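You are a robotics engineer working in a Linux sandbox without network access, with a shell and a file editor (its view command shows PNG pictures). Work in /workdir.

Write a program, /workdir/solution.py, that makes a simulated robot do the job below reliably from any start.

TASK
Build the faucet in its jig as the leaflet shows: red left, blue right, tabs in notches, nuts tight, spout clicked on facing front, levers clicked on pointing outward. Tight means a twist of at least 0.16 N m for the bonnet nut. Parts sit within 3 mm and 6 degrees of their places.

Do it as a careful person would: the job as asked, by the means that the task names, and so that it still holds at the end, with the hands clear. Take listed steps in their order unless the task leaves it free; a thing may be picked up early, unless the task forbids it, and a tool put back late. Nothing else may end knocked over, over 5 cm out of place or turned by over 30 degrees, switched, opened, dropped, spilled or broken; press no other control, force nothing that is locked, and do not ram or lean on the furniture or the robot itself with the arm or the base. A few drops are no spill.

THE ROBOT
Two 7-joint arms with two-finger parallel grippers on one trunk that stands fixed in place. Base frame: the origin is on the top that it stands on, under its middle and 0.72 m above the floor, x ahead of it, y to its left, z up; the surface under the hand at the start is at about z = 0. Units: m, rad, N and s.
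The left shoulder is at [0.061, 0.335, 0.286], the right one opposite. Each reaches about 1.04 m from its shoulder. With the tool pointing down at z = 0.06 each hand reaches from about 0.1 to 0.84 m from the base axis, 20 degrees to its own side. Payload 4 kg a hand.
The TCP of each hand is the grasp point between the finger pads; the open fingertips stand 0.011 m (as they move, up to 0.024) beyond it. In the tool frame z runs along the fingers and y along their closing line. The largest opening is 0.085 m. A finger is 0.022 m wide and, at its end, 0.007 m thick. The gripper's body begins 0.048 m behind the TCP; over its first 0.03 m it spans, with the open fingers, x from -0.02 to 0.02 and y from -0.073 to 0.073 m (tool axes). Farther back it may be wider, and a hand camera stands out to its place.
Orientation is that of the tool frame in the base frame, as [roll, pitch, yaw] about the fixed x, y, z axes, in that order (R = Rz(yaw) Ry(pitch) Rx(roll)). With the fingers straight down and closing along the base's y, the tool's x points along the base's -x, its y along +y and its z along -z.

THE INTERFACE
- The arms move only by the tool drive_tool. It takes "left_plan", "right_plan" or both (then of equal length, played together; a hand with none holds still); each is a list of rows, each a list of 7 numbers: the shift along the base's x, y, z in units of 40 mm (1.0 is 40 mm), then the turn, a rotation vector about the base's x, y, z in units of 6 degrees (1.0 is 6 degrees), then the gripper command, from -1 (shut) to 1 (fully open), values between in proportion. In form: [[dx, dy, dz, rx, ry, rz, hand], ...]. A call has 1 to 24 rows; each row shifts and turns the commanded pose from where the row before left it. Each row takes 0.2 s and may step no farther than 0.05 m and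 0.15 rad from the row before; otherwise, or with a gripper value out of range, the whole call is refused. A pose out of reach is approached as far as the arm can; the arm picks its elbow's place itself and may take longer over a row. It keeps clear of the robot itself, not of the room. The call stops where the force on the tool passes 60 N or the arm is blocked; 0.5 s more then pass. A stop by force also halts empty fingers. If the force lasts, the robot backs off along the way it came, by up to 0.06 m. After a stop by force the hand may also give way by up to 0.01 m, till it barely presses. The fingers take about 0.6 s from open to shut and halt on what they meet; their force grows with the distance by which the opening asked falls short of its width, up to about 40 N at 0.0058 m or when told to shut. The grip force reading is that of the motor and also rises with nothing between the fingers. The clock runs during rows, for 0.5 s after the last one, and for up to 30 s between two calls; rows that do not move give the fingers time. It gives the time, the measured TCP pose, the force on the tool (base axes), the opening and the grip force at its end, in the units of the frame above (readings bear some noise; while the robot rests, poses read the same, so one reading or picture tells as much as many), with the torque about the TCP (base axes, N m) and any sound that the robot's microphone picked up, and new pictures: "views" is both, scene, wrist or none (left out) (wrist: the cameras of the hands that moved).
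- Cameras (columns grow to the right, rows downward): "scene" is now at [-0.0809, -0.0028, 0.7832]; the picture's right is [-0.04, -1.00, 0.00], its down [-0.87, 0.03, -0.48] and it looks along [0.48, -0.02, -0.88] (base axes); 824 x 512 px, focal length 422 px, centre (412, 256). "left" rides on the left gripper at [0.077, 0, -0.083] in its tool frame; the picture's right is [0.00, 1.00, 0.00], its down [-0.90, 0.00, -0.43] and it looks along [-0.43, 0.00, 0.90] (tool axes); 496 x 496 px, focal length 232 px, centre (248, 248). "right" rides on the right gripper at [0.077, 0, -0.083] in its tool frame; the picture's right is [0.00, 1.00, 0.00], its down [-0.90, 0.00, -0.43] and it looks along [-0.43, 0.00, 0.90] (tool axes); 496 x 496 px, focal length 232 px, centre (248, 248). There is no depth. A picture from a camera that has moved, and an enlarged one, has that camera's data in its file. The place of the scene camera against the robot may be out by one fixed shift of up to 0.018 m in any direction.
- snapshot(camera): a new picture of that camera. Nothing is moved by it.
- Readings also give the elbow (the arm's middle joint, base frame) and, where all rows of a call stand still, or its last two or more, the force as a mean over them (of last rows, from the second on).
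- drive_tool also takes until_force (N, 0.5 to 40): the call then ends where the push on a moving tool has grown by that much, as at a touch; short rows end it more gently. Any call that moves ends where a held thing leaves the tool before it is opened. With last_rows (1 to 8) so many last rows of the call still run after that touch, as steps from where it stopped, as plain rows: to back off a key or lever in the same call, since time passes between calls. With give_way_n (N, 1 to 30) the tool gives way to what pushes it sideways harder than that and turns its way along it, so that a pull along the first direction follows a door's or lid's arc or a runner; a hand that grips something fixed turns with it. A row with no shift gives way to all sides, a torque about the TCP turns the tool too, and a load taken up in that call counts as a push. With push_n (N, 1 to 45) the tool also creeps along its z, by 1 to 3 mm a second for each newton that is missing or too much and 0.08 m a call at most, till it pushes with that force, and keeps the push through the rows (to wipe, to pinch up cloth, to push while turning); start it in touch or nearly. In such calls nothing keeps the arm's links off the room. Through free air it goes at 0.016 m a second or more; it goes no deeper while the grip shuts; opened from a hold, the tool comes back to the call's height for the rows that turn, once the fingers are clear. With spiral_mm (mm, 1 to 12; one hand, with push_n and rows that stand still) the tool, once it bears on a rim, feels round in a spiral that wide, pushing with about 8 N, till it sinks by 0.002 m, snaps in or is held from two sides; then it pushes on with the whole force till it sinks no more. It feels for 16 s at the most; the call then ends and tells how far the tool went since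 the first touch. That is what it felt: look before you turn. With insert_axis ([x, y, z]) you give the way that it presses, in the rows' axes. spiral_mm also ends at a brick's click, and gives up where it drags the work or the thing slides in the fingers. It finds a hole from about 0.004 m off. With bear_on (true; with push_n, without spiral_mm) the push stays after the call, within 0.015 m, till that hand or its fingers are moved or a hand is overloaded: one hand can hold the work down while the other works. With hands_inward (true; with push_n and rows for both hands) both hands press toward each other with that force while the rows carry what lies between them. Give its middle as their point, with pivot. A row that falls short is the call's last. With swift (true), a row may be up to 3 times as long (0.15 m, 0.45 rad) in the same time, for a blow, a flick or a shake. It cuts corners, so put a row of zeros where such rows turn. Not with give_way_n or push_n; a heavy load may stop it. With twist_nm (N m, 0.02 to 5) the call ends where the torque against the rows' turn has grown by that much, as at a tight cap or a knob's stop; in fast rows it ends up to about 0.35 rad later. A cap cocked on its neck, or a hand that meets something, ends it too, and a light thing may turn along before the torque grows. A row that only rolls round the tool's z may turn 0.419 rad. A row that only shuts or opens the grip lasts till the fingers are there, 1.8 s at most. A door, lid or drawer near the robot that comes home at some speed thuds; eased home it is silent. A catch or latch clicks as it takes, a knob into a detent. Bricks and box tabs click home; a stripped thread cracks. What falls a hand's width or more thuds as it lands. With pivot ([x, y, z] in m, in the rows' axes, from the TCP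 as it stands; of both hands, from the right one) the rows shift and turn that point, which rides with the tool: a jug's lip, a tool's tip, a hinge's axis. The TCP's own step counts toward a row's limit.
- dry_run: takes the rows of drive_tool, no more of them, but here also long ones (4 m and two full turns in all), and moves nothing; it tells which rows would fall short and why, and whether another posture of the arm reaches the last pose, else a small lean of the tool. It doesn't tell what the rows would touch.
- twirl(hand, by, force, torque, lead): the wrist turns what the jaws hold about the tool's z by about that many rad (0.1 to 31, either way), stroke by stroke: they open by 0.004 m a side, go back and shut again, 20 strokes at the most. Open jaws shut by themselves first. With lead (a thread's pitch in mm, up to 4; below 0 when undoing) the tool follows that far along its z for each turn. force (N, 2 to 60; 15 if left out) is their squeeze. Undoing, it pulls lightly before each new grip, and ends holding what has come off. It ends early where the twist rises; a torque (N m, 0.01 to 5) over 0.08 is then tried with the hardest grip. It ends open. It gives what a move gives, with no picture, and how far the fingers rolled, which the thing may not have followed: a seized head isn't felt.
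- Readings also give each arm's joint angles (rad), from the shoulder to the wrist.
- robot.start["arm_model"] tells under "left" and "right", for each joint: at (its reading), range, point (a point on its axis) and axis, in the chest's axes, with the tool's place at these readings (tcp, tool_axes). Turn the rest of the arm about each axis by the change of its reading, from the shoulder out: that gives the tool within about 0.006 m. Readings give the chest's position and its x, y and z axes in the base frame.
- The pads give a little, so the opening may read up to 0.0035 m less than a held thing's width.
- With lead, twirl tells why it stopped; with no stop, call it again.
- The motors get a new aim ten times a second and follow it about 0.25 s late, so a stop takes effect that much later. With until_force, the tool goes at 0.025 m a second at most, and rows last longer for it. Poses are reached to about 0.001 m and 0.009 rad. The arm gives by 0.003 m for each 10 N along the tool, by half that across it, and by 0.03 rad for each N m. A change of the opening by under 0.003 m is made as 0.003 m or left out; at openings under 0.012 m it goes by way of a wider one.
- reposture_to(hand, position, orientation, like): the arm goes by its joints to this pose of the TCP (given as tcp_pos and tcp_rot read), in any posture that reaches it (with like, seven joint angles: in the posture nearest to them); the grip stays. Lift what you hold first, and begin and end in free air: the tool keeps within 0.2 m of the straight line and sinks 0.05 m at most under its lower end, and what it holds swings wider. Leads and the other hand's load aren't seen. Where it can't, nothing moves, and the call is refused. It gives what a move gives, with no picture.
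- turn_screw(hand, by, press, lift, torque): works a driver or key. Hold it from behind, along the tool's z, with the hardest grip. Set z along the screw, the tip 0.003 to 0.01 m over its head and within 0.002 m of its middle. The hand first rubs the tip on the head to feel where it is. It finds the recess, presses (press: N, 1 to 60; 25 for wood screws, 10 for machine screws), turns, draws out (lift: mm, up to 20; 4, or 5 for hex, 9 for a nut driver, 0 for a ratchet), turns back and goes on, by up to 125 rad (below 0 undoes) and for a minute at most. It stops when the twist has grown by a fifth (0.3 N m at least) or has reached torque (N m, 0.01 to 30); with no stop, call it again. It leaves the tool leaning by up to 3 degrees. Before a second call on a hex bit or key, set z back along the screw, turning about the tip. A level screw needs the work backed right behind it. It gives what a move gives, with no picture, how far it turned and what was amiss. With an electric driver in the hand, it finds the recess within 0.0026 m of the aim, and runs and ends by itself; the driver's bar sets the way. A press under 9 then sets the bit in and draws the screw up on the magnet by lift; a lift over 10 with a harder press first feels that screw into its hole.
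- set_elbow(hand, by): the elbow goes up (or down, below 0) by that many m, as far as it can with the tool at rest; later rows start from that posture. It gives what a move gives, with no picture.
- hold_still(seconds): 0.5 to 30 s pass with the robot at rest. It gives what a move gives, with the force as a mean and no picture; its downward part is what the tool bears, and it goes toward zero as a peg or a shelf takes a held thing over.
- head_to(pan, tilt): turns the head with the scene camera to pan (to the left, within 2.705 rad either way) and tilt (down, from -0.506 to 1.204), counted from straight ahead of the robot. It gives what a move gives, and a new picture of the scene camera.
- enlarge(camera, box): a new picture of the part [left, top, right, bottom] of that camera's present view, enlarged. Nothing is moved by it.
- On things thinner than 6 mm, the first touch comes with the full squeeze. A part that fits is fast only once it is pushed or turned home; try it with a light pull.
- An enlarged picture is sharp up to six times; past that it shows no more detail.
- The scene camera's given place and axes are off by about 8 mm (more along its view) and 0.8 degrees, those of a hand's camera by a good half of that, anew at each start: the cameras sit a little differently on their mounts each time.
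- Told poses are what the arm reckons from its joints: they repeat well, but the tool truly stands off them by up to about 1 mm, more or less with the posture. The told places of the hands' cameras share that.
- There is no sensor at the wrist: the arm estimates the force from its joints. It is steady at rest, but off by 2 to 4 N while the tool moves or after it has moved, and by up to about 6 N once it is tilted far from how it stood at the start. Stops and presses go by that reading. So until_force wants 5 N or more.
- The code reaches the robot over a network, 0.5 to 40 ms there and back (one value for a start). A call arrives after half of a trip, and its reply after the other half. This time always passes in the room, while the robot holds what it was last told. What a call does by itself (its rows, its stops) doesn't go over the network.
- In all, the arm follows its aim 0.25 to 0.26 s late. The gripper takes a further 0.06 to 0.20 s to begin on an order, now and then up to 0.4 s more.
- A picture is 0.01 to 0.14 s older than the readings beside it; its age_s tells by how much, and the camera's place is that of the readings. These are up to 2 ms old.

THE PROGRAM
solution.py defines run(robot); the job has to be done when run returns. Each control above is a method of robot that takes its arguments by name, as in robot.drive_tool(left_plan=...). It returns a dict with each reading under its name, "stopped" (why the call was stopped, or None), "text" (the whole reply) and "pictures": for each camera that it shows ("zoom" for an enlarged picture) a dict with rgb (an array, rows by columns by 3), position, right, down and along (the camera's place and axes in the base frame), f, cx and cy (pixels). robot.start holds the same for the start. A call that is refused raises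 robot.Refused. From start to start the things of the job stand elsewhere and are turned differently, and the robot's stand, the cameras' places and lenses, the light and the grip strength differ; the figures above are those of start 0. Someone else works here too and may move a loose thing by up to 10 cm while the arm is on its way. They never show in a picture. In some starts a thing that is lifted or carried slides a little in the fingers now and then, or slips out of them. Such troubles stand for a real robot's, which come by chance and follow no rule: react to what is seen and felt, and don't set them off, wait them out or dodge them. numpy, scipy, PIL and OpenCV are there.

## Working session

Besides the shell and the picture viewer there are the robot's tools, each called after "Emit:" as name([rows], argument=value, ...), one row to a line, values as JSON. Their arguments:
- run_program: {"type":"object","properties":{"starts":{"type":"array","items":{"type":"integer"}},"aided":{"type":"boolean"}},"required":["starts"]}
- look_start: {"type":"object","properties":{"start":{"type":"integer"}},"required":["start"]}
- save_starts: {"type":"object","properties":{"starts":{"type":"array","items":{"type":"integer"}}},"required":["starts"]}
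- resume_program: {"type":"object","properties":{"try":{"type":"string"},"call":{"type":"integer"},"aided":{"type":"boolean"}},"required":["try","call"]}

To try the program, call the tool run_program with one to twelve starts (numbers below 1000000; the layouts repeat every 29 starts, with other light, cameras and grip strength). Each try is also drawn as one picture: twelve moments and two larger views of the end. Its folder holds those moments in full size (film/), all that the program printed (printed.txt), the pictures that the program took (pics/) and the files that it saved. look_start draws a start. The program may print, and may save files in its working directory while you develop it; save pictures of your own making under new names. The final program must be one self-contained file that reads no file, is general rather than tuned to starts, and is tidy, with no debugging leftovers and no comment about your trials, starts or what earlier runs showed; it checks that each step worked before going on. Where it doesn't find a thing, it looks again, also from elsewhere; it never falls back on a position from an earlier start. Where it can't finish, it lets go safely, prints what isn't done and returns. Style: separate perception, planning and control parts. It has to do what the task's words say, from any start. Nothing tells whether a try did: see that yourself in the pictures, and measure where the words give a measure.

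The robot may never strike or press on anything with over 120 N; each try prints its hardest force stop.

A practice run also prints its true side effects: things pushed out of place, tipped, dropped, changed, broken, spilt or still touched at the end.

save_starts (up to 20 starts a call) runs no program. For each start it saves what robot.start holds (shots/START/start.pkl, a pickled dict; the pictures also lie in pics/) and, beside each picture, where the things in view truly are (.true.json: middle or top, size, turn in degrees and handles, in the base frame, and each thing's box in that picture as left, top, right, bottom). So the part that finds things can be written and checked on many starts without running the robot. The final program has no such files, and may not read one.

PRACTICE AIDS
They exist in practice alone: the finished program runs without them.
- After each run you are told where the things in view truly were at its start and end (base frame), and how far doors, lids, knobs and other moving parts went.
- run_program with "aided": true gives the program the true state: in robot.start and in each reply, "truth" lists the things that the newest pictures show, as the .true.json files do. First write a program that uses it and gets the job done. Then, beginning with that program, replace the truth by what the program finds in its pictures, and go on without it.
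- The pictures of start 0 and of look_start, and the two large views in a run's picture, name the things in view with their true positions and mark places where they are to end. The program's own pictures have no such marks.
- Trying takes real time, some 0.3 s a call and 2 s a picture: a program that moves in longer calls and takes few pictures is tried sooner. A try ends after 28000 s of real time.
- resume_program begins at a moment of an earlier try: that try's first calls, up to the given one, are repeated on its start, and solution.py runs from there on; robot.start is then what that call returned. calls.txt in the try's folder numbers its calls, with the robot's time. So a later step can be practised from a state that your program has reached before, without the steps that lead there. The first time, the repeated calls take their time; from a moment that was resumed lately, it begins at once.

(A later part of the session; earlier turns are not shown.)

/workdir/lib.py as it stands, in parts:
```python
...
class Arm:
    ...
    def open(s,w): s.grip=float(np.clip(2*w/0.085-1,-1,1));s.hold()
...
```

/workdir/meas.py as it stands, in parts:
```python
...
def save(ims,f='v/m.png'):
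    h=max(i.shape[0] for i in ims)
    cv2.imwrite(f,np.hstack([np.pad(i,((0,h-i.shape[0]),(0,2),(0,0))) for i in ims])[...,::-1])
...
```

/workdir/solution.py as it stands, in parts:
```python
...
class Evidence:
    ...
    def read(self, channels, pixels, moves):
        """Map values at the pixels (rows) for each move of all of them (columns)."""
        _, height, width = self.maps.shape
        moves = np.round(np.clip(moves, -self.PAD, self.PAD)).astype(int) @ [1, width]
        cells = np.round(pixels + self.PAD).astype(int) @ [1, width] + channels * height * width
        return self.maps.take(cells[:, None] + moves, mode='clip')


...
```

```bash
cd /workdir && ls && cat build.sh && ./build.sh final && ls hook.py 2>/dev/null; mkdir -p t/src_041 && cp src/* t/src_041/ 2>/dev/null; wc -l solution.py && tail -40 solution.py && grep -n "open(\|truth\|hook\|pickle" solution.py
```

```text
__pycache__
build.sh
d1.npy
dev.py
faucet.py
lens.pkl
lg.sh
lib.py
loc.pkl
m2.py
m3.py
m4.py
meas.py
mont.py
pics
runs
shots
show.py
side.pkl
solution.py
src
start0
t
t_cal.py
t_col.py
t_dbg.py
t_fall.py
t_loc.py
t_mat.py
t_plan.py
t_shape.py
t_side.py
t_sp.py
t_sur.py
tab.py
tail.py
v
#!/bin/sh
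# ./build.sh: faucet.py and a dev solution.py; ./build.sh final: the clean solution.py
cd /workdir; cat src/[a-z]_*.py > faucet.py
if [ "$1" = final ]; then cp faucet.py solution.py; else cat faucet.py tail.py > solution.py; fi
2578 solution.py
                    self.withdraw(self.width + 8)
        elif min(Obstacles(world, world.things()).hand_room(arm.pose, arm.opening)) < Obstacles.AMPLE:
            arm.move(to_pose(arm.aim) @ shift(z=-BACK_OFF), 12)

    def review(self, place):
        """See that a part is still right after the later steps; if it is not, fit it again."""
        world, part = self.world, self.filled[place]
        for _ in range(2):
            if self.examine(part, place, place.engaged) and place.is_met(world, part.pose):
                return
        world.mounted.remove(part)
        world.loose.append(self.filled.pop(place))
        self.fill(place)

    def build(self):
        self.find_kit()
        self.learn_kit()
        if self.missing():
            self.survey(self.places[0])
        for place in self.places:
            self.fill(place)
        for place in self.places[-4:-1]:
            self.review(place)

    def finish(self):
        """Take the hand clear, and tell what is not done."""
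        for step in (self.make_safe, self.arm.park) if self.arm else ():
            with contextlib.suppress(*self.setbacks):
                step()
        left = [place.name for place in self.places if place not in self.filled]
        print('Not fitted: ' + ', '.join(left) if left else 'The faucet is built.')


def run(robot):
    builder = Builder(robot)
    try:
        builder.build()
    except Exception as trouble:
        print(f'Giving up: {trouble}')
    builder.finish()
```

Emit:
run_program(starts=[2000,2001,2002,2003,2004,2005,2006,2007,2008,2009,2010,2011])

```text
start 2000: the program ran to its end; ended at 1029 s after 553 calls; force stops 0; side effects: none; picture: runs/041_start2000/film.png
truly, at the start (base frame, m): red valve cartridge middle [0.511, 0.0, 0.042], turned -26.0 degrees; packing ring middle [0.63, 0.082, 0.022], turned 180.0 degrees; handle bell middle [0.177, -0.045, 0.035], turned 137.0 degrees; blue valve cartridge middle [0.694, -0.054, 0.042], turned 131.0 degrees; packing ring middle [0.63, 0.017, 0.022], turned 180.0 degrees; handle bell middle [0.265, -0.008, 0.035], turned 180.0 degrees; spout collar middle [0.533, 0.139, 0.018], turned -14.0 degrees; lift rod middle [0.64, -0.053, 0.051], turned -180.0 degrees; bonnet nut middle [0.695, 0.082, 0.02], turned 180.0 degrees; red dot lever middle [0.135, 0.053, 0.024], turned 90.0 degrees; bonnet nut middle [0.676, 0.008, 0.02], turned 6.0 degrees; blue dot lever middle [0.195, 0.053, 0.024], turned -90.0 degrees; gooseneck spout middle [0.415, -0.058, 0.082], turned -90.0 degrees; leaflet middle [0.41, -0.259, 0.133], turned -180.0 degrees; faucet body middle [0.42, 0.062, 0.06], turned 180.0 degrees; faucet parts board middle [0.42, -0.008, 0.036], turned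 180.0 degrees
truly, at the end (base frame, m): red valve cartridge middle [0.471, 0.062, 0.094], turned 1.0 degrees; packing ring middle [0.47, 0.063, 0.092], turned 172.0 degrees; handle bell middle [0.369, 0.061, 0.087], turned 158.0 degrees; packing ring middle [0.369, 0.061, 0.092], turned 165.0 degrees; handle bell middle [0.47, 0.062, 0.087], turned -151.0 degrees; spout collar middle [0.419, 0.061, 0.075], turned -1.0 degrees; lift rod middle [0.418, 0.04, 0.103], turned 166.0 degrees; bonnet nut middle [0.368, 0.062, 0.089], turned 92.0 degrees; red dot lever middle [0.494, 0.064, 0.125], turned -177.0 degrees; bonnet nut middle [0.47, 0.063, 0.089], turned -73.0 degrees; blue dot lever middle [0.344, 0.061, 0.125], turned -180.0 degrees; gooseneck spout middle [0.419, 0.107, 0.157], turned -179.0 degrees; leaflet middle [0.41, -0.259, 0.133], turned -180.0 degrees
right nut: the part is no longer where it was
right nut: the part is not where it was expected
The faucet is built.

start 2001: the program ran to its end; ended at 1376 s after 703 calls; force stops 0; side effects: none; picture: runs/041_start2001/film.png
truly, at the start (base frame, m): red valve cartridge middle [0.293, 0.043, 0.042], turned -111.0 degrees; packing ring middle [0.17, -0.082, 0.022], turned 0.0 degrees; handle bell middle [0.588, -0.154, 0.028], turned -123.0 degrees; blue valve cartridge middle [0.014, -0.082, 0.009], turned -90.0 degrees; packing ring middle [0.17, -0.017, 0.022], turned 0.0 degrees; handle bell middle [0.528, 0.044, 0.035], turned 171.0 degrees; spout collar middle [0.237, 0.039, 0.023], turned -84.0 degrees; lift rod middle [0.16, 0.053, 0.051], turned 0.0 degrees; bonnet nut middle [0.105, -0.082, 0.02], turned 0.0 degrees; red dot lever middle [0.667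, -0.054, 0.02], turned 4.0 degrees; bonnet nut middle [0.105, -0.012, 0.02], turned 0.0 degrees; blue dot lever middle [0.605, -0.053, 0.024], turned 90.0 degrees; gooseneck spout middle [0.385, 0.058, 0.082], turned 90.0 degrees; leaflet middle [0.414, 0.282, 0.133], turned 0.0 degrees; faucet body middle [0.38, -0.062, 0.06], turned 0.0 degrees; faucet parts board middle [0.38, 0.008, 0.036], turned 0.0 degrees
truly, at the end (base frame, m): red valve cartridge middle [0.33, -0.062, 0.094], turned 180.0 degrees; handle bell middle [0.431, -0.063, 0.087], turned -97.0 degrees; handle bell middle [0.33, -0.062, 0.087], turned 179.0 degrees; spout collar middle [0.38, -0.062, 0.075], turned -84.0 degrees; lift rod middle [0.382, -0.04, 0.103], turned -37.0 degrees; red dot lever middle [0.305, -0.062, 0.125], turned 0.0 degrees; blue dot lever middle [0.455, -0.062, 0.125], turned 0.0 degrees; gooseneck spout middle [0.38, -0.108, 0.157], turned 0.0 degrees; leaflet middle [0.414, 0.282, 0.133], turned 0.0 degrees
right lever: the part slipped out of the fingers
The faucet is built.

start 2002: the program ran to its end; ended at 1050 s after 565 calls; force stops 0; side effects: none; picture: runs/041_start2002/film.png
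truly, at the start (base frame, m): red valve cartridge middle [0.667, 0.112, 0.042], turned -25.0 degrees; packing ring middle [0.63, 0.082, 0.022], turned 180.0 degrees; handle bell middle [0.265, 0.077, 0.035], turned 180.0 degrees; blue valve cartridge middle [0.564, 0.17, 0.03], turned 106.0 degrees; packing ring middle [0.63, 0.017, 0.022], turned 180.0 degrees; handle bell middle [0.265, -0.008, 0.035], turned 180.0 degrees; spout collar middle [0.538, -0.033, 0.023], turned 106.0 degrees; lift rod middle [0.64, -0.053, 0.051], turned -180.0 degrees; bonnet nut middle [0.713, 0.091, 0.02], turned 19.0 degrees; red dot lever middle [0.135, 0.053, 0.024], turned 90.0 degrees; bonnet nut middle [0.695, 0.012, 0.02], turned 180.0 degrees; blue dot lever middle [0.195, 0.053, 0.024], turned -90.0 degrees; gooseneck spout middle [0.415, -0.058, 0.082], turned -90.0 degrees; leaflet middle [0.406, -0.274, 0.133], turned -180.0 degrees; faucet body middle [0.42, 0.062, 0.06], turned 180.0 degrees; faucet parts board middle [0.42, -0.008, 0.036], turned 180.0 degrees
truly, at the end (base frame, m): red valve cartridge middle [0.471, 0.062, 0.094], turned 0.0 degrees; packing ring middle [0.471, 0.062, 0.092], turned 172.0 degrees; handle bell middle [0.47, 0.062, 0.087], turned -164.0 degrees; blue valve cartridge middle [0.369, 0.061, 0.094], turned 0.0 degrees; packing ring middle [0.368, 0.06, 0.092], turned 156.0 degrees; handle bell middle [0.368, 0.061, 0.087], turned -161.0 degrees; spout collar middle [0.419, 0.062, 0.075], turned 22.0 degrees; lift rod middle [0.419, 0.037, 0.103], turned 158.0 degrees; red dot lever middle [0.494, 0.063, 0.125], turned -178.0 degrees; bonnet nut middle [0.47, 0.062, 0.089], turned 46.0 degrees; blue dot lever middle [0.344, 0.062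, 0.125], turned 180.0 degrees; gooseneck spout middle [0.419, 0.107, 0.157], turned -180.0 degrees; leaflet middle [0.406, -0.274, 0.133], turned -180.0 degrees
right nut: the part is no longer where it was
right nut: the part is not where it was expected
The faucet is built.

start 2003: the program ran to its end; ended at 1278 s after 693 calls; force stops 0; side effects: none; picture: runs/041_start2003/film.png
truly, at the start (base frame, m): red valve cartridge middle [0.595, -0.05, 0.042], turned 121.0 degrees; packing ring middle [0.63, 0.082, 0.022], turned 180.0 degrees; handle bell middle [0.265, 0.077, 0.035], turned -180.0 degrees; blue valve cartridge middle [0.576, 0.167, 0.03], turned 4.0 degrees; packing ring middle [0.63, 0.017, 0.022], turned 180.0 degrees; handle bell middle [0.193, -0.034, 0.035], turned 147.0 degrees; spout collar middle [0.717, -0.058, 0.023], turned 42.0 degrees; lift rod middle [0.64, -0.053, 0.051], turned -180.0 degrees; bonnet nut middle [0.702, 0.066, 0.02], turned -148.0 degrees; red dot lever middle [0.135, 0.053, 0.024], turned 90.0 degrees; bonnet nut middle [0.695, 0.012, 0.02], turned 180.0 degrees; blue dot lever middle [0.195, 0.053, 0.024], turned -90.0 degrees; gooseneck spout middle [0.415, -0.058, 0.082], turned -90.0 degrees; leaflet middle [0.411, -0.278, 0.133], turned 179.0 degrees; faucet body middle [0.42, 0.062, 0.06], turned 180.0 degrees; faucet parts board middle [0.42, -0.008, 0.036], turned 180.0 degrees
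truly, at the end (base frame, m): red valve cartridge middle [0.471, 0.062, 0.094], turned 179.0 degrees; packing ring middle [0.471, 0.062, 0.092], turned -180.0 degrees; handle bell middle [0.47, 0.063, 0.087], turned -160.0 degrees; blue valve cartridge middle [0.369, 0.062, 0.094], turned -1.0 degrees; packing ring middle [0.369, 0.061, 0.092], turned 163.0 degrees; handle bell middle [0.369, 0.062, 0.087], turned 180.0 degrees; spout collar middle [0.42, 0.062, 0.075], turned -88.0 degrees; lift rod middle [0.419, 0.04, 0.103], turned 161.0 degrees; red dot lever middle [0.495, 0.062, 0.125], turned -179.0 degrees; bonnet nut middle [0.47, 0.062, 0.089], turned 46.0 degrees; blue dot lever middle [0.344, 0.063, 0.125], turned 180.0 degrees; gooseneck spout middle [0.419, 0.107, 0.157], turned -180.0 degrees; leaflet middle [0.411, -0.278, 0.133], turned 179.0 degrees
collar: the part slipped out of the fingers
right lever: the part slipped out of the fingers
right lever: the part slipped out of the fingers
The faucet is built.

start 2004: the program ran to its end; ended at 1538 s after 756 calls; force stops 0; side effects: none; picture: runs/041_start2004/film.png
truly, at the start (base frame, m): red valve cartridge middle [0.505, -0.039, 0.042], turned -37.0 degrees; packing ring middle [0.63, 0.082, 0.022], turned 180.0 degrees; handle bell middle [0.218, 0.147, 0.029], turned 176.0 degrees; blue valve cartridge middle [0.528, 0.071, 0.042], turned -59.0 degrees; packing ring middle [0.63, 0.017, 0.022], turned -180.0 degrees; handle bell middle [0.255, 0.024, 0.035], turned -74.0 degrees; spout collar middle [0.648, 0.146, 0.011], turned -68.0 degrees; lift rod middle [0.64, -0.053, 0.051], turned -180.0 degrees; bonnet nut middle [0.695, 0.082, 0.02],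 turned 180.0 degrees; red dot lever middle [0.137, 0.074, 0.023], turned -73.0 degrees; bonnet nut middle [0.7, 0.003, 0.02], turned 68.0 degrees; blue dot lever middle [0.195, 0.053, 0.024], turned -90.0 degrees; gooseneck spout middle [0.415, -0.058, 0.082], turned -90.0 degrees; leaflet middle [0.417, -0.265, 0.133], turned 178.0 degrees; faucet body middle [0.42, 0.062, 0.06], turned -180.0 degrees; faucet parts board middle [0.42, -0.008, 0.036], turned 180.0 degrees
truly, at the end (base frame, m): red valve cartridge middle [0.471, 0.062, 0.094], turned 0.0 degrees; packing ring middle [0.471, 0.062, 0.092], turned -165.0 degrees; handle bell middle [0.368, 0.062, 0.087], turned 171.0 degrees; blue valve cartridge middle [0.369, 0.062, 0.094], turned 180.0 degrees; packing ring middle [0.369, 0.061, 0.092], turned 165.0 degrees; handle bell middle [0.47, 0.063, 0.087], turned -48.0 degrees; spout collar middle [0.419, 0.062, 0.075], turned -52.0 degrees; lift rod middle [0.422, 0.039, 0.103], turned -147.0 degrees; bonnet nut middle [0.47, 0.062, 0.089], turned -162.0 degrees; red dot lever middle [0.494, 0.062, 0.125], turned 180.0 degrees; bonnet nut middle [0.368, 0.062, 0.089], turned 64.0 degrees; blue dot lever middle [0.344, 0.063, 0.125], turned 177.0 degrees; gooseneck spout middle [0.419, 0.107, 0.157], turned 180.0 degrees; leaflet middle [0.417, -0.265, 0.133], turned 178.0 degrees
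right nut: the fingers did not close on the part
right nut: the part is not where it was expected
lift rod: the part slipped out of the fingers
lift rod: the part is not where it was expected
lift rod: the fingers cannot get at the part
lift rod: the fingers cannot get at the part
lift rod: the fingers cannot get at the part
lift rod: the fingers cannot get at the part
The faucet is built.

start 2005: the program ran to its end; ended at 998 s after 536 calls; force stops 0; side effects: none; picture: runs/041_start2005/film.png
truly, at the start (base frame, m): red valve cartridge middle [0.698, -0.047, 0.042], turned 138.0 degrees; packing ring middle [0.63, 0.082, 0.022], turned 180.0 degrees; handle bell middle [0.294, 0.002, 0.035], turned -37.0 degrees; blue valve cartridge middle [0.521, -0.066, 0.042], turned -153.0 degrees; packing ring middle [0.63, 0.017, 0.022], turned 180.0 degrees; handle bell middle [0.193, -0.026, 0.035], turned -13.0 degrees; spout collar middle [0.544, 0.066, 0.023], turned 76.0 degrees; lift rod middle [0.64, -0.053, 0.051], turned -180.0 degrees; bonnet nut middle [0.695, 0.082, 0.02], turned 180.0 degrees; red dot lever middle [0.135, 0.053, 0.024], turned 90.0 degrees; bonnet nut middle [0.695, 0.012, 0.02], turned 180.0 degrees; blue dot lever middle [0.195, 0.053, 0.024], turned -90.0 degrees; gooseneck spout middle [0.415, -0.058, 0.082], turned -90.0 degrees; leaflet middle [0.427, -0.279, 0.133], turned 180.0 degrees; faucet body middle [0.42, 0.062, 0.06], turned 180.0 degrees; faucet parts board middle [0.42, -0.008, 0.036], turned 180.0 degrees
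truly, at the end (base frame, m): packing ring middle [0.471, 0.062, 0.092], turned 131.0 degrees; handle bell middle [0.471, 0.061, 0.087], turned 2.0 degrees; blue valve cartridge middle [0.37, 0.062, 0.094], turned 178.0 degrees; packing ring middle [0.37, 0.061, 0.092], turned 157.0 degrees; handle bell middle [0.369, 0.061, 0.087], turned 16.0 degrees; spout collar middle [0.421, 0.061, 0.075], turned 5.0 degrees; lift rod middle [0.421, 0.037, 0.103], turned 165.0 degrees; bonnet nut middle [0.471, 0.062, 0.089], turned 45.0 degrees; red dot lever middle [0.495, 0.062, 0.125], turned -179.0 degrees; bonnet nut middle [0.369, 0.061, 0.089], turned 31.0 degrees; blue dot lever middle [0.345, 0.061, 0.125], turned -180.0 degrees; gooseneck spout middle [0.42, 0.107, 0.157], turned -179.0 degrees; leaflet middle [0.427, -0.279, 0.133], turned 180.0 degrees
The faucet is built.

start 2006: the program ran to its end; ended at 1023 s after 530 calls; force stops 0; side effects: none; picture: runs/041_start2006/film.png
truly, at the start (base frame, m): red valve cartridge middle [0.541, 0.12, 0.042], turned -64.0 degrees; packing ring middle [0.63, 0.082, 0.022], turned 180.0 degrees; handle bell middle [0.184, 0.157, 0.023], turned 103.0 degrees; blue valve cartridge middle [0.59, 0.112, 0.042], turned 150.0 degrees; packing ring middle [0.63, 0.017, 0.022], turned 180.0 degrees; handle bell middle [0.24, -0.027, 0.035], turned -111.0 degrees; spout collar middle [0.512, -0.008, 0.023], turned 59.0 degrees; lift rod middle [0.64, -0.053, 0.051], turned -180.0 degrees; bonnet nut middle [0.695, 0.082, 0.02], turned 180.0 degrees; red dot lever middle [0.135, 0.053, 0.024], turned 90.0 degrees; bonnet nut middle [0.695, 0.012, 0.02], turned 180.0 degrees; blue dot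 lever middle [0.195, 0.053, 0.024], turned -90.0 degrees; gooseneck spout middle [0.415, -0.058, 0.082], turned -90.0 degrees; leaflet middle [0.406, -0.268, 0.133], turned 178.0 degrees; faucet body middle [0.42, 0.062, 0.06], turned 180.0 degrees; faucet parts board middle [0.42, -0.008, 0.036], turned 180.0 degrees
truly, at the end (base frame, m): red valve cartridge middle [0.471, 0.062, 0.094], turned 0.0 degrees; packing ring middle [0.471, 0.062, 0.092], turned 174.0 degrees; handle bell middle [0.369, 0.061, 0.087], turned 134.0 degrees; blue valve cartridge middle [0.369, 0.061, 0.094], turned -180.0 degrees; packing ring middle [0.369, 0.061, 0.092], turned 156.0 degrees; handle bell middle [0.47, 0.061, 0.087], turned -75.0 degrees; spout collar middle [0.419, 0.061, 0.075], turned 94.0 degrees; lift rod middle [0.418, 0.041, 0.103], turned 167.0 degrees; bonnet nut middle [0.47, 0.063, 0.089], turned 46.0 degrees; red dot lever middle [0.494, 0.063, 0.125], turned -180.0 degrees; bonnet nut middle [0.368, 0.062, 0.089], turned -178.0 degrees; blue dot lever middle [0.344, 0.062, 0.125], turned -180.0 degrees; gooseneck spout middle [0.419, 0.107, 0.157], turned -180.0 degrees; leaflet middle [0.406, -0.268, 0.133], turned 178.0 degrees
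The faucet is built.

start 2007: the program ran to its end; ended at 1012 s after 518 calls; force stops 0; side effects: none; picture: runs/041_start2007/film.png
truly, at the start (base frame, m): red valve cartridge middle [0.7, 0.175, 0.03], turned 130.0 degrees; packing ring middle [0.63, 0.082, 0.022], turned 180.0 degrees; handle bell middle [0.208, 0.179, 0.023], turned 8.0 degrees; blue valve cartridge middle [0.527, 0.033, 0.042], turned 48.0 degrees; packing ring middle [0.63, 0.017, 0.022], turned 180.0 degrees; handle bell middle [0.191, -0.026, 0.035], turned -86.0 degrees; spout collar middle [0.562, 0.158, 0.011], turned -33.0 degrees; lift rod middle [0.64, -0.053, 0.051], turned -180.0 degrees; bonnet nut middle [0.695, 0.082, 0.02], turned 180.0 degrees; red dot lever middle [0.135, 0.053, 0.024], turned 90.0 degrees; bonnet nut middle [0.693, 0.029, 0.02], turned 157.0 degrees; blue dot lever middle [0.195, 0.053, 0.024], turned -90.0 degrees; gooseneck spout middle [0.415, -0.058, 0.082], turned -90.0 degrees; leaflet middle [0.411, -0.284, 0.133], turned -179.0 degrees; faucet body middle [0.42, 0.062, 0.06], turned 180.0 degrees; faucet parts board middle [0.42, -0.008, 0.036], turned 180.0 degrees
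truly, at the end (base frame, m): red valve cartridge middle [0.472, 0.062, 0.094], turned 180.0 degrees; packing ring middle [0.472, 0.062, 0.092], turned 170.0 degrees; handle bell middle [0.473, 0.062, 0.087], turned 44.0 degrees; blue valve cartridge middle [0.37, 0.062, 0.094], turned 0.0 degrees; packing ring middle [0.37, 0.061, 0.092], turned 156.0 degrees; handle bell middle [0.37, 0.061, 0.087], turned -59.0 degrees; spout collar middle [0.42, 0.062, 0.075], turned -47.0 degrees; lift rod middle [0.421, 0.039, 0.103], turned 165.0 degrees; red dot lever middle [0.495, 0.063, 0.125], turned -179.0 degrees; bonnet nut middle [0.471, 0.062, 0.089], turned -161.0 degrees; blue dot lever middle [0.345, 0.061, 0.125], turned -180.0 degrees; gooseneck spout middle [0.42, 0.107, 0.157], turned -179.0 degrees; leaflet middle [0.411, -0.284, 0.133], turned -179.0 degrees
The faucet is built.

start 2008: the program ran to its end; ended at 1043 s after 566 calls; force stops 0; side effects: none; picture: runs/041_start2008/film.png
truly, at the start (base frame, m): red valve cartridge middle [0.069, -0.147, 0.03], turned 5.0 degrees; packing ring middle [0.17, -0.082, 0.022], turned 0.0 degrees; handle bell middle [0.62, -0.148, 0.029], turned 157.0 degrees; blue valve cartridge middle [0.294, 0.019, 0.042], turned 136.0 degrees; packing ring middle [0.17, -0.017, 0.022], turned 0.0 degrees; handle bell middle [0.542, 0.036, 0.035], turned -121.0 degrees; spout collar middle [0.301, -0.137, 0.019], turned -154.0 degrees; lift rod middle [0.16, 0.053, 0.051], turned 0.0 degrees; bonnet nut middle [0.101, -0.074, 0.02], turned 27.0 degrees; red dot lever middle [0.665, -0.053, 0.024], turned -90.0 degrees; bonnet nut middle [0.105, -0.012, 0.02], turned 0.0 degrees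; blue dot lever middle [0.605, -0.053, 0.024], turned 90.0 degrees; gooseneck spout middle [0.385, 0.058, 0.082], turned 90.0 degrees; faucet body middle [0.38, -0.062, 0.06], turned 0.0 degrees; leaflet middle [0.48, 0.27, 0.133], turned 4.0 degrees; faucet parts board middle [0.38, 0.008, 0.036], turned 0.0 degrees
truly, at the end (base frame, m): packing ring middle [0.329, -0.062, 0.092], turned -22.0 degrees; handle bell middle [0.43, -0.061, 0.087], turned -179.0 degrees; blue valve cartridge middle [0.431, -0.061, 0.094], turned -180.0 degrees; packing ring middle [0.43, -0.061, 0.092], turned -37.0 degrees; handle bell middle [0.329, -0.062, 0.087], turned -115.0 degrees; spout collar middle [0.38, -0.062, 0.075], turned -118.0 degrees; lift rod middle [0.377, -0.04, 0.103], turned -31.0 degrees; bonnet nut middle [0.328, -0.063, 0.089], turned 143.0 degrees; red dot lever middle [0.304, -0.063, 0.125], turned 0.0 degrees; bonnet nut middle [0.43, -0.062, 0.089], turned -73.0 degrees; blue dot lever middle [0.454, -0.062, 0.125], turned 1.0 degrees; gooseneck spout middle [0.38, -0.107, 0.157], turned 0.0 degrees; leaflet middle [0.48, 0.27, 0.133], turned 4.0 degrees
The faucet is built.

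start 2009: the program ran to its end; ended at 1040 s after 531 calls; force stops 0; side effects: none; picture: runs/041_start2009/film.png
truly, at the start (base frame, m): red valve cartridge middle [0.719, 0.159, 0.03], turned -35.0 degrees; packing ring middle [0.63, 0.082, 0.022], turned 180.0 degrees; handle bell middle [0.188, 0.142, 0.031], turned 103.0 degrees; blue valve cartridge middle [0.653, 0.165, 0.03], turned 111.0 degrees; packing ring middle [0.63, 0.017, 0.022], turned -180.0 degrees; handle bell middle [0.19, -0.046, 0.035], turned 97.0 degrees; spout collar middle [0.531, 0.012, 0.023], turned -11.0 degrees; lift rod middle [0.64, -0.053, 0.051], turned -180.0 degrees; bonnet nut middle [0.695, 0.082, 0.02], turned 180.0 degrees; red dot lever middle [0.131, 0.063, 0.02], turned -31.0 degrees; bonnet nut middle [0.695, 0.012, 0.02], turned -180.0 degrees; blue dot lever middle [0.195, 0.053, 0.024], turned -90.0 degrees; gooseneck spout middle [0.415, -0.058, 0.082], turned -90.0 degrees; faucet body middle [0.42, 0.062, 0.06], turned -180.0 degrees; leaflet middle [0.489, -0.281, 0.133], turned 179.0 degrees; faucet parts board middle [0.42, -0.008, 0.036], turned 180.0 degrees
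truly, at the end (base frame, m): red valve cartridge middle [0.471, 0.062, 0.094], turned 0.0 degrees; packing ring middle [0.47, 0.062, 0.092], turned 179.0 degrees; handle bell middle [0.47, 0.062, 0.087], turned 108.0 degrees; blue valve cartridge middle [0.369, 0.061, 0.094], turned 0.0 degrees; packing ring middle [0.369, 0.061, 0.092], turned 166.0 degrees; handle bell middle [0.369, 0.061, 0.087], turned 129.0 degrees; spout collar middle [0.42, 0.062, 0.075], turned -42.0 degrees; lift rod middle [0.422, 0.039, 0.103], turned 156.0 degrees; red dot lever middle [0.494, 0.063, 0.125], turned -179.0 degrees; bonnet nut middle [0.368, 0.062, 0.089], turned -177.0 degrees; blue dot lever middle [0.344, 0.061, 0.125], turned -180.0 degrees; gooseneck spout middle [0.419, 0.107, 0.157], turned -180.0 degrees; leaflet middle [0.489, -0.281, 0.133], turned 179.0 degrees
The faucet is built.

start 2010: the program ran to its end; ended at 1101 s after 571 calls; force stops 0; side effects: none; picture: runs/041_start2010/film.png
truly, at the start (base frame, m): red valve cartridge middle [0.288, -0.149, 0.03], turned -34.0 degrees; packing ring middle [0.17, -0.082, 0.022], turned 0.0 degrees; handle bell middle [0.623, 0.036, 0.035], turned -154.0 degrees; blue valve cartridge middle [0.085, 0.039, 0.042], turned -137.0 degrees; packing ring middle [0.17, -0.017, 0.022], turned 0.0 degrees; handle bell middle [0.522, -0.002, 0.035], turned -80.0 degrees; spout collar middle [0.23, 0.053, 0.023], turned 0.0 degrees; lift rod middle [0.16, 0.053, 0.051], turned 0.0 degrees; bonnet nut middle [0.105, -0.082, 0.02], turned 0.0 degrees; red dot lever middle [0.694, -0.054, 0.016], turned -176.0 degrees; bonnet nut middle [0.105, -0.012, 0.02], turned 0.0 degrees;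 blue dot lever middle [0.605, -0.053, 0.024], turned 90.0 degrees; gooseneck spout middle [0.385, 0.058, 0.082], turned 90.0 degrees; leaflet middle [0.416, 0.271, 0.133], turned 2.0 degrees; faucet body middle [0.38, -0.062, 0.06], turned 0.0 degrees; faucet parts board middle [0.38, 0.008, 0.036], turned 0.0 degrees
truly, at the end (base frame, m): red valve cartridge middle [0.33, -0.063, 0.094], turned 2.0 degrees; handle bell middle [0.431, -0.063, 0.087], turned -151.0 degrees; handle bell middle [0.33, -0.062, 0.087], turned -74.0 degrees; spout collar middle [0.38, -0.062, 0.075], turned 5.0 degrees; lift rod middle [0.382, -0.039, 0.103], turned -33.0 degrees; red dot lever middle [0.305, -0.063, 0.125], turned 0.0 degrees; blue dot lever middle [0.455, -0.063, 0.125], turned 0.0 degrees; gooseneck spout middle [0.38, -0.108, 0.157], turned 0.0 degrees; leaflet middle [0.416, 0.271, 0.133], turned 2.0 degrees
The faucet is built.

start 2011: the program ran to its end; ended at 1239 s after 690 calls; force stops 0; side effects: none; picture: runs/041_start2011/film.png
truly, at the start (base frame, m): red valve cartridge middle [0.718, -0.043, 0.042], turned 104.0 degrees; packing ring middle [0.63, 0.082, 0.022], turned 180.0 degrees; handle bell middle [0.265, 0.077, 0.035], turned -180.0 degrees; blue valve cartridge middle [0.785, 0.005, 0.009], turned -89.0 degrees; packing ring middle [0.63, 0.017, 0.022], turned -180.0 degrees; handle bell middle [0.288, -0.031, 0.035], turned 91.0 degrees; spout collar middle [0.73, 0.16, 0.011], turned 40.0 degrees; lift rod middle [0.64, -0.053, 0.051], turned -180.0 degrees; bonnet nut middle [0.706, 0.093, 0.02], turned 55.0 degrees; red dot lever middle [0.135, 0.053, 0.024], turned 90.0 degrees; bonnet nut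 middle [0.695, 0.012, 0.02], turned 180.0 degrees; blue dot lever middle [0.205, 0.055, 0.024], turned -111.0 degrees; gooseneck spout middle [0.415, -0.058, 0.082], turned -90.0 degrees; leaflet middle [0.437, -0.265, 0.133], turned -178.0 degrees; faucet body middle [0.42, 0.062, 0.06], turned 180.0 degrees; faucet parts board middle [0.42, -0.008, 0.036], turned 180.0 degrees
truly, at the end (base frame, m): red valve cartridge middle [0.472, 0.062, 0.094], turned -180.0 degrees; packing ring middle [0.472, 0.063, 0.092], turned 176.0 degrees; handle bell middle [0.369, 0.061, 0.087], turned 105.0 degrees; packing ring middle [0.37, 0.06, 0.092], turned 165.0 degrees; handle bell middle [0.472, 0.062, 0.087], turned 118.0 degrees; spout collar middle [0.421, 0.061, 0.075], turned 13.0 degrees; lift rod middle [0.42, 0.041, 0.103], turned 167.0 degrees; bonnet nut middle [0.37, 0.061, 0.089], turned -89.0 degrees; red dot lever middle [0.496, 0.063, 0.125], turned -179.0 degrees; bonnet nut middle [0.472, 0.063, 0.089], turned 48.0 degrees; blue dot lever middle [0.346, 0.061, 0.125], turned -179.0 degrees; gooseneck spout middle [0.42, 0.107, 0.157], turned -179.0 degrees; leaflet middle [0.437, -0.265, 0.133], turned -178.0 degrees
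right cartridge: the part slipped out of the fingers
right nut: the part slipped out of the fingers
right nut: the hand was stopped on its way: stopped in row 2 (left hand): the held thing left the tool; the commanded pose is now the measured one
The faucet is built.
```

```bash
cd /workdir && ls runs/041_start2004 runs/041_start2004/film && head -30 runs/041_start2004/calls.txt && grep -n -i "twirl" runs/041_start2004/calls.txt | head -20
```

```text
runs/041_start2004:
calls.txt
film
film.png
pics
printed.txt
solution.py

runs/041_start2004/film:
00_0s.png
01_44s.png
02_93s.png
03_132s.png
04_186s.png
05_291s.png
06_415s.png
07_631s.png
08_890s.png
09_1148s.png
10_1344s.png
11_1538s.png
1 0.8 s drive_tool
2 3.9 s drive_tool
3 4.8 s drive_tool
4 8.7 s drive_tool
5 9.8 s head_to
6 22.2 s reposture_to
7 25.9 s drive_tool
8 26.8 s drive_tool
9 26.9 s enlarge
10 28.4 s drive_tool
11 28.4 s enlarge
12 30.1 s drive_tool
13 30.1 s enlarge
14 31.7 s drive_tool
15 31.7 s enlarge
16 33.2 s drive_tool
17 33.2 s enlarge
18 34.8 s drive_tool
19 34.8 s enlarge
20 37.8 s drive_tool
21 38.7 s drive_tool
22 38.7 s enlarge
23 44.1 s drive_tool
24 47.8 s drive_tool
25 49.7 s set_elbow
26 50.8 s drive_tool
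27 50.9 s enlarge
28 54.2 s drive_tool
29 54.2 s enlarge
30 58.2 s drive_tool
186:186 290.9 s twirl
188:188 326.8 s twirl
190:190 371.5 s twirl
192:192 386.2 s twirl
259:259 514.9 s twirl
261:261 551.6 s twirl
263:263 597.8 s twirl
265:265 612.5 s twirl
```

View /workdir/runs/041_start2004/film.png

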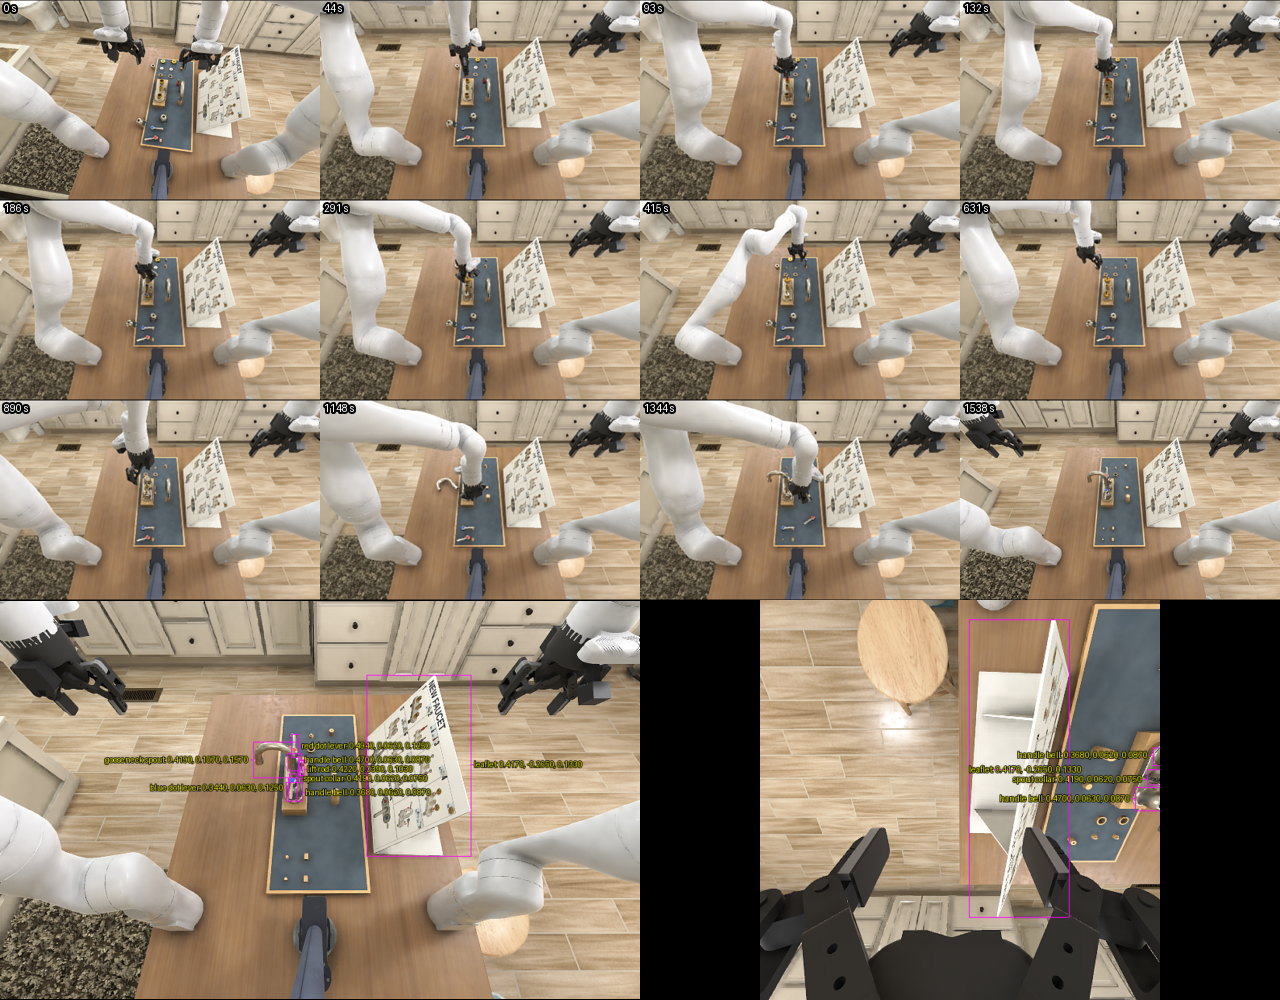

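```bash
cd /workdir && python3 -c "
from PIL import Image, ImageDraw
import glob
ims=[]
for s in range(2000,2012):
    f=sorted(glob.glob(f'runs/041_start{s}/film/11_*.png'))[0]
    im=Image.open(f).convert('RGB'); w,h=im.size
    c=im.crop((int(w*.33),int(h*.2),int(w*.67),int(h*.8))).resize((400,440),Image.LANCZOS)
    ImageDraw.Draw(c).text((4,4),str(s),fill=(255,255,0)); ims.append(c)
M=Image.new('RGB',(1600,1320))
for i,c in enumerate(ims): M.paste(c,((i%4)*400,(i//4)*440))
M.save('v/end041.png')
"; grep -n "def screw_tight" -A45 solution.py; grep -n -i "click" solution.py; cmp solution.py runs/041_start2004/solution.py && echo same
```

```text
2366:    def screw_tight(self, place):
2367-        """Turn the held nut till the twist rises; tell whether it did.
2368-
2369-        The jaws creep up the nut, so after every few strokes they are set to where they grip it at home.
2370-        """
2371-        arm = self.arm
2372-        low = arm.state[:5] - [0, 0, self.height_over(place), 0, 0]
2373-        for _ in range(10):
2374-            stopped = arm.twirl(by=8, force=15, torque=NUT_TORQUE, lead=1.5)
2375-            if stopped:
2376-                return 'rose to the torque' in stopped
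2377-            arm.drive([np.r_[low, arm.aim[5]]])
2378-        return False
2379-
2380-    def drive_home(self, place, release):
2381-        """Push or screw the held part home, and let go of it.
2382-
2383-        Under a hard push a part slides between the pads, till the fingertips or the palm bear on it.
2384-        """
2385-        arm, part = self.arm, self.held
2386-        if place.finish == 'screw':
2387-            part.fast = self.screw_tight(place)
2388-            self.in_hand = inverse(arm.pose) @ place.nearest(self.world, part.pose)
2389-        elif place.push and angle_between(arm.pose[:3, 2], -UP) < 15:
2390-            arm.bear_down(place.push, self.height_over(place) + (12 if place.finish == 'click' else 2))
2391-        self.withdraw(release)
2392-
2393-    def press(self, part, place):
2394-        """Turn a part right under the shut fingertips, and press it on till it clicks."""
2395-        arm = self.arm
2396-        tool = plan_touch(self.world, arm.reach, part)
2397-        arm.grip(0)
2398-        self.travel(shift(z=15) @ tool)
2399-        arm.settle(shift(z=6) @ tool, [0, 0, fingertip(0)], 0.8)
2400-        arm.advance([0, 0, -10], 6, step=3)
2401-        turned, touching = place.error(self.world, part.pose)[3], shift(z=-2) @ to_pose(arm.aim)
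2402-        if abs(turned) > 1.5:
2403-            arm.move(touching)
2404-            arm.move(touching @ turn(z=turned))
2405-        arm.bear_down(50, place.engaged + 3)
2406-        arm.move(shift(z=25) @ tool, 10)
2407-
2408-    def rework(self, part, place):
2409-        """Take hold of a part that is on its place, turn it right and drive it home.
2410-
2411-        A nut that has gone tight short of home sits askew, and is undone first.
544:        self.fast = False            # it has been pressed in, clicked on or screwed tight
1245:    finish: str = ''       # 'press' home, press till it goes 'click', or 'screw' tight
1296:                  finish='click', push=50)
1297:            + pair('{} lever', 112.5, (180, 0), entry=12, engaged=5, period=360, finish='click'))
1584:    """Put a part on its place; if need be, one that clicks on faces aside at first."""
1585:    spins = {0: 0, 45: 9, -45: 9, 90: 10, -90: 10} if place.finish == 'click' else {0: 0}
1892:        self.reply, self.clicks = robot.start, 0
1941:        self.clicks += any(line.startswith('heard') and ('snap' in line or 'click' in line)
2032:        """Push down ever harder, till the tool has sunk that far, something clicks, or it stays put.
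2036:        start, idle, clicks, stalls = self.pose[:3, 3], self.force, self.clicks, 0
2039:            if stalls > 2 or self.clicks > clicks or start[2] - before[2] >= depth:
2390:            arm.bear_down(place.push, self.height_over(place) + (12 if place.finish == 'click' else 2))
2394:        """Turn a part right under the shut fingertips, and press it on till it clicks."""
2501:            clicks = self.arm.clicks
2505:                elif place.finish == 'click' and not place.push and abs(place.error(world, part.pose)[3]) < 4:
2511:                part.fast |= place.finish == 'press' or place.finish == 'click' and self.arm.clicks > clicks
same
```

View /workdir/v/end041.png

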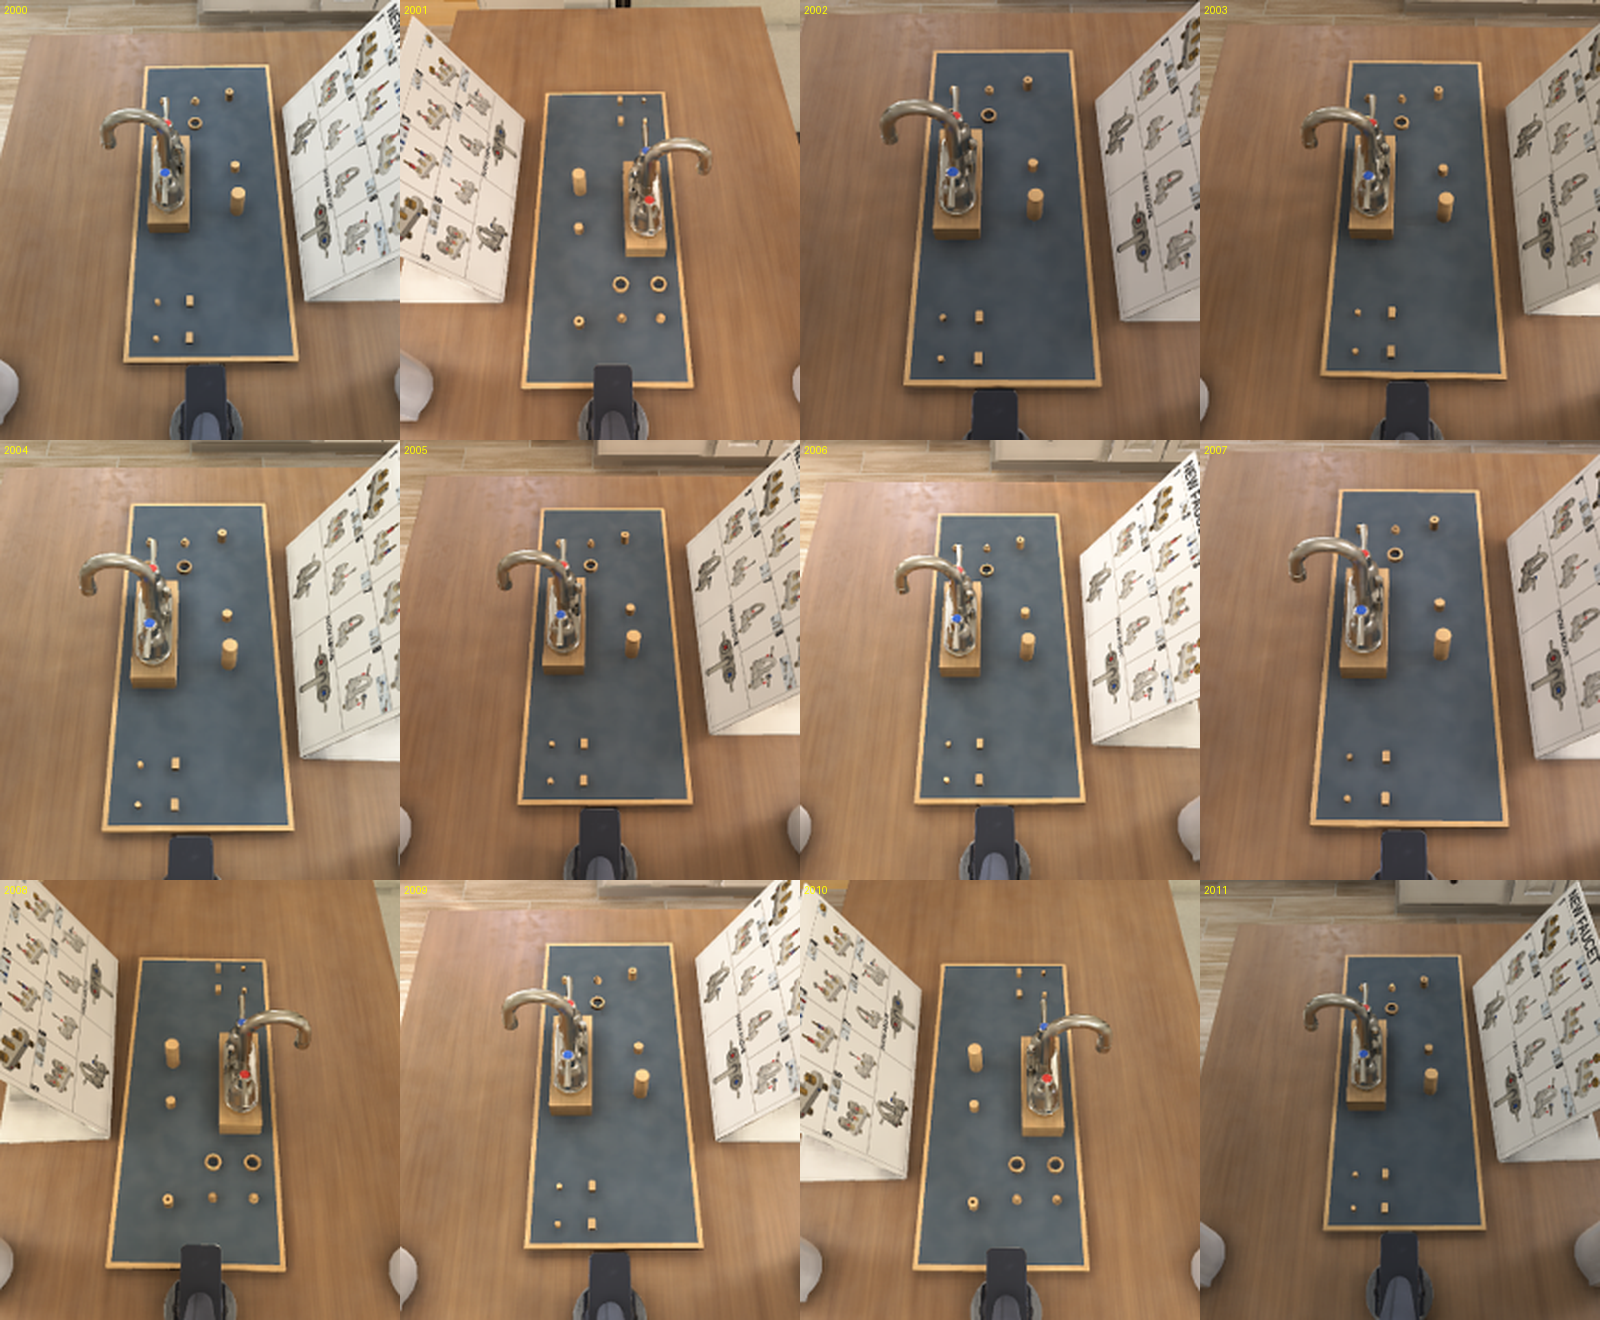

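```bash
cd /workdir && head -30 solution.py && grep -n -i "print(\|TODO\|debug\|trial\|start [0-9]\|earlier run\|np.load\|imread\|imwrite\|\.save(" solution.py; python3 -m pyflakes solution.py 2>&1 | head; awk 'length>110' solution.py | wc -l; python3 - <<'E'
import ast,re
src=open('/workdir/solution.py').read(); t=ast.parse(src)
names=[n.name for n in ast.walk(t) if isinstance(n,(ast.FunctionDef,ast.ClassDef))]
print('unused:',[n for n in names if len(re.findall(r'\b'+n+r'\b',src))<2])
E
cat runs/041_start20*/printed.txt | sort | uniq -c
```

```text
"""Assemble a two-handle faucet in its jig.

Lengths are in mm, angles in degrees, poses are 4 x 4 matrices in the base frame.
The parts of this file: geometry, the kit's shapes, perception, planning, control.
"""
import contextlib
import functools
import heapq
import itertools
from dataclasses import dataclass

import cv2
import numpy as np
from scipy.sparse.csgraph import dijkstra
from scipy.spatial import KDTree
from scipy.spatial.transform import Rotation

cv2.setNumThreads(1)

# ======================================================================================
# Geometry
# ======================================================================================

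UP = np.array([0.0, 0.0, 1.0])


def shift(x=0.0, y=0.0, z=0.0):
    pose = np.eye(4)
    pose[:3, 3] = x, y, z
    return pose
226:        todo = np.flatnonzero(start < end)
227:        if len(todo):
228:            count = int(min((end - start)[todo].max() / 2, 40)) + 2
229:            reach = start[todo, None] + (end - start)[todo, None] * np.linspace(0, 1, count) ** 1.3
230:            samples = points[todo, None] + reach[..., None] * rays[todo, None]
231:            hidden[todo] = self.distance(samples.reshape(-1, 3), 0.0).reshape(-1, count).min(1) < -0.3
2522:                print(f'{place.name}: {setback}')
2569:        print('Not fitted: ' + ', '.join(left) if left else 'The faucet is built.')
2577:        print(f'Giving up: {trouble}')
python3.13: No module named pyflakes
0
unused: []
     12 The faucet is built.
      1 collar: the part slipped out of the fingers
      4 lift rod: the fingers cannot get at the part
      1 lift rod: the part is not where it was expected
      1 lift rod: the part slipped out of the fingers
      1 right cartridge: the part slipped out of the fingers
      3 right lever: the part slipped out of the fingers
      1 right nut: the fingers did not close on the part
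      1 right nut: the hand was stopped on its way: stopped in row 2 (left hand): the held thing left the tool; the commanded pose is now the measured one
      2 right nut: the part is no longer where it was
      3 right nut: the part is not where it was expected
      1 right nut: the part slipped out of the fingers
```

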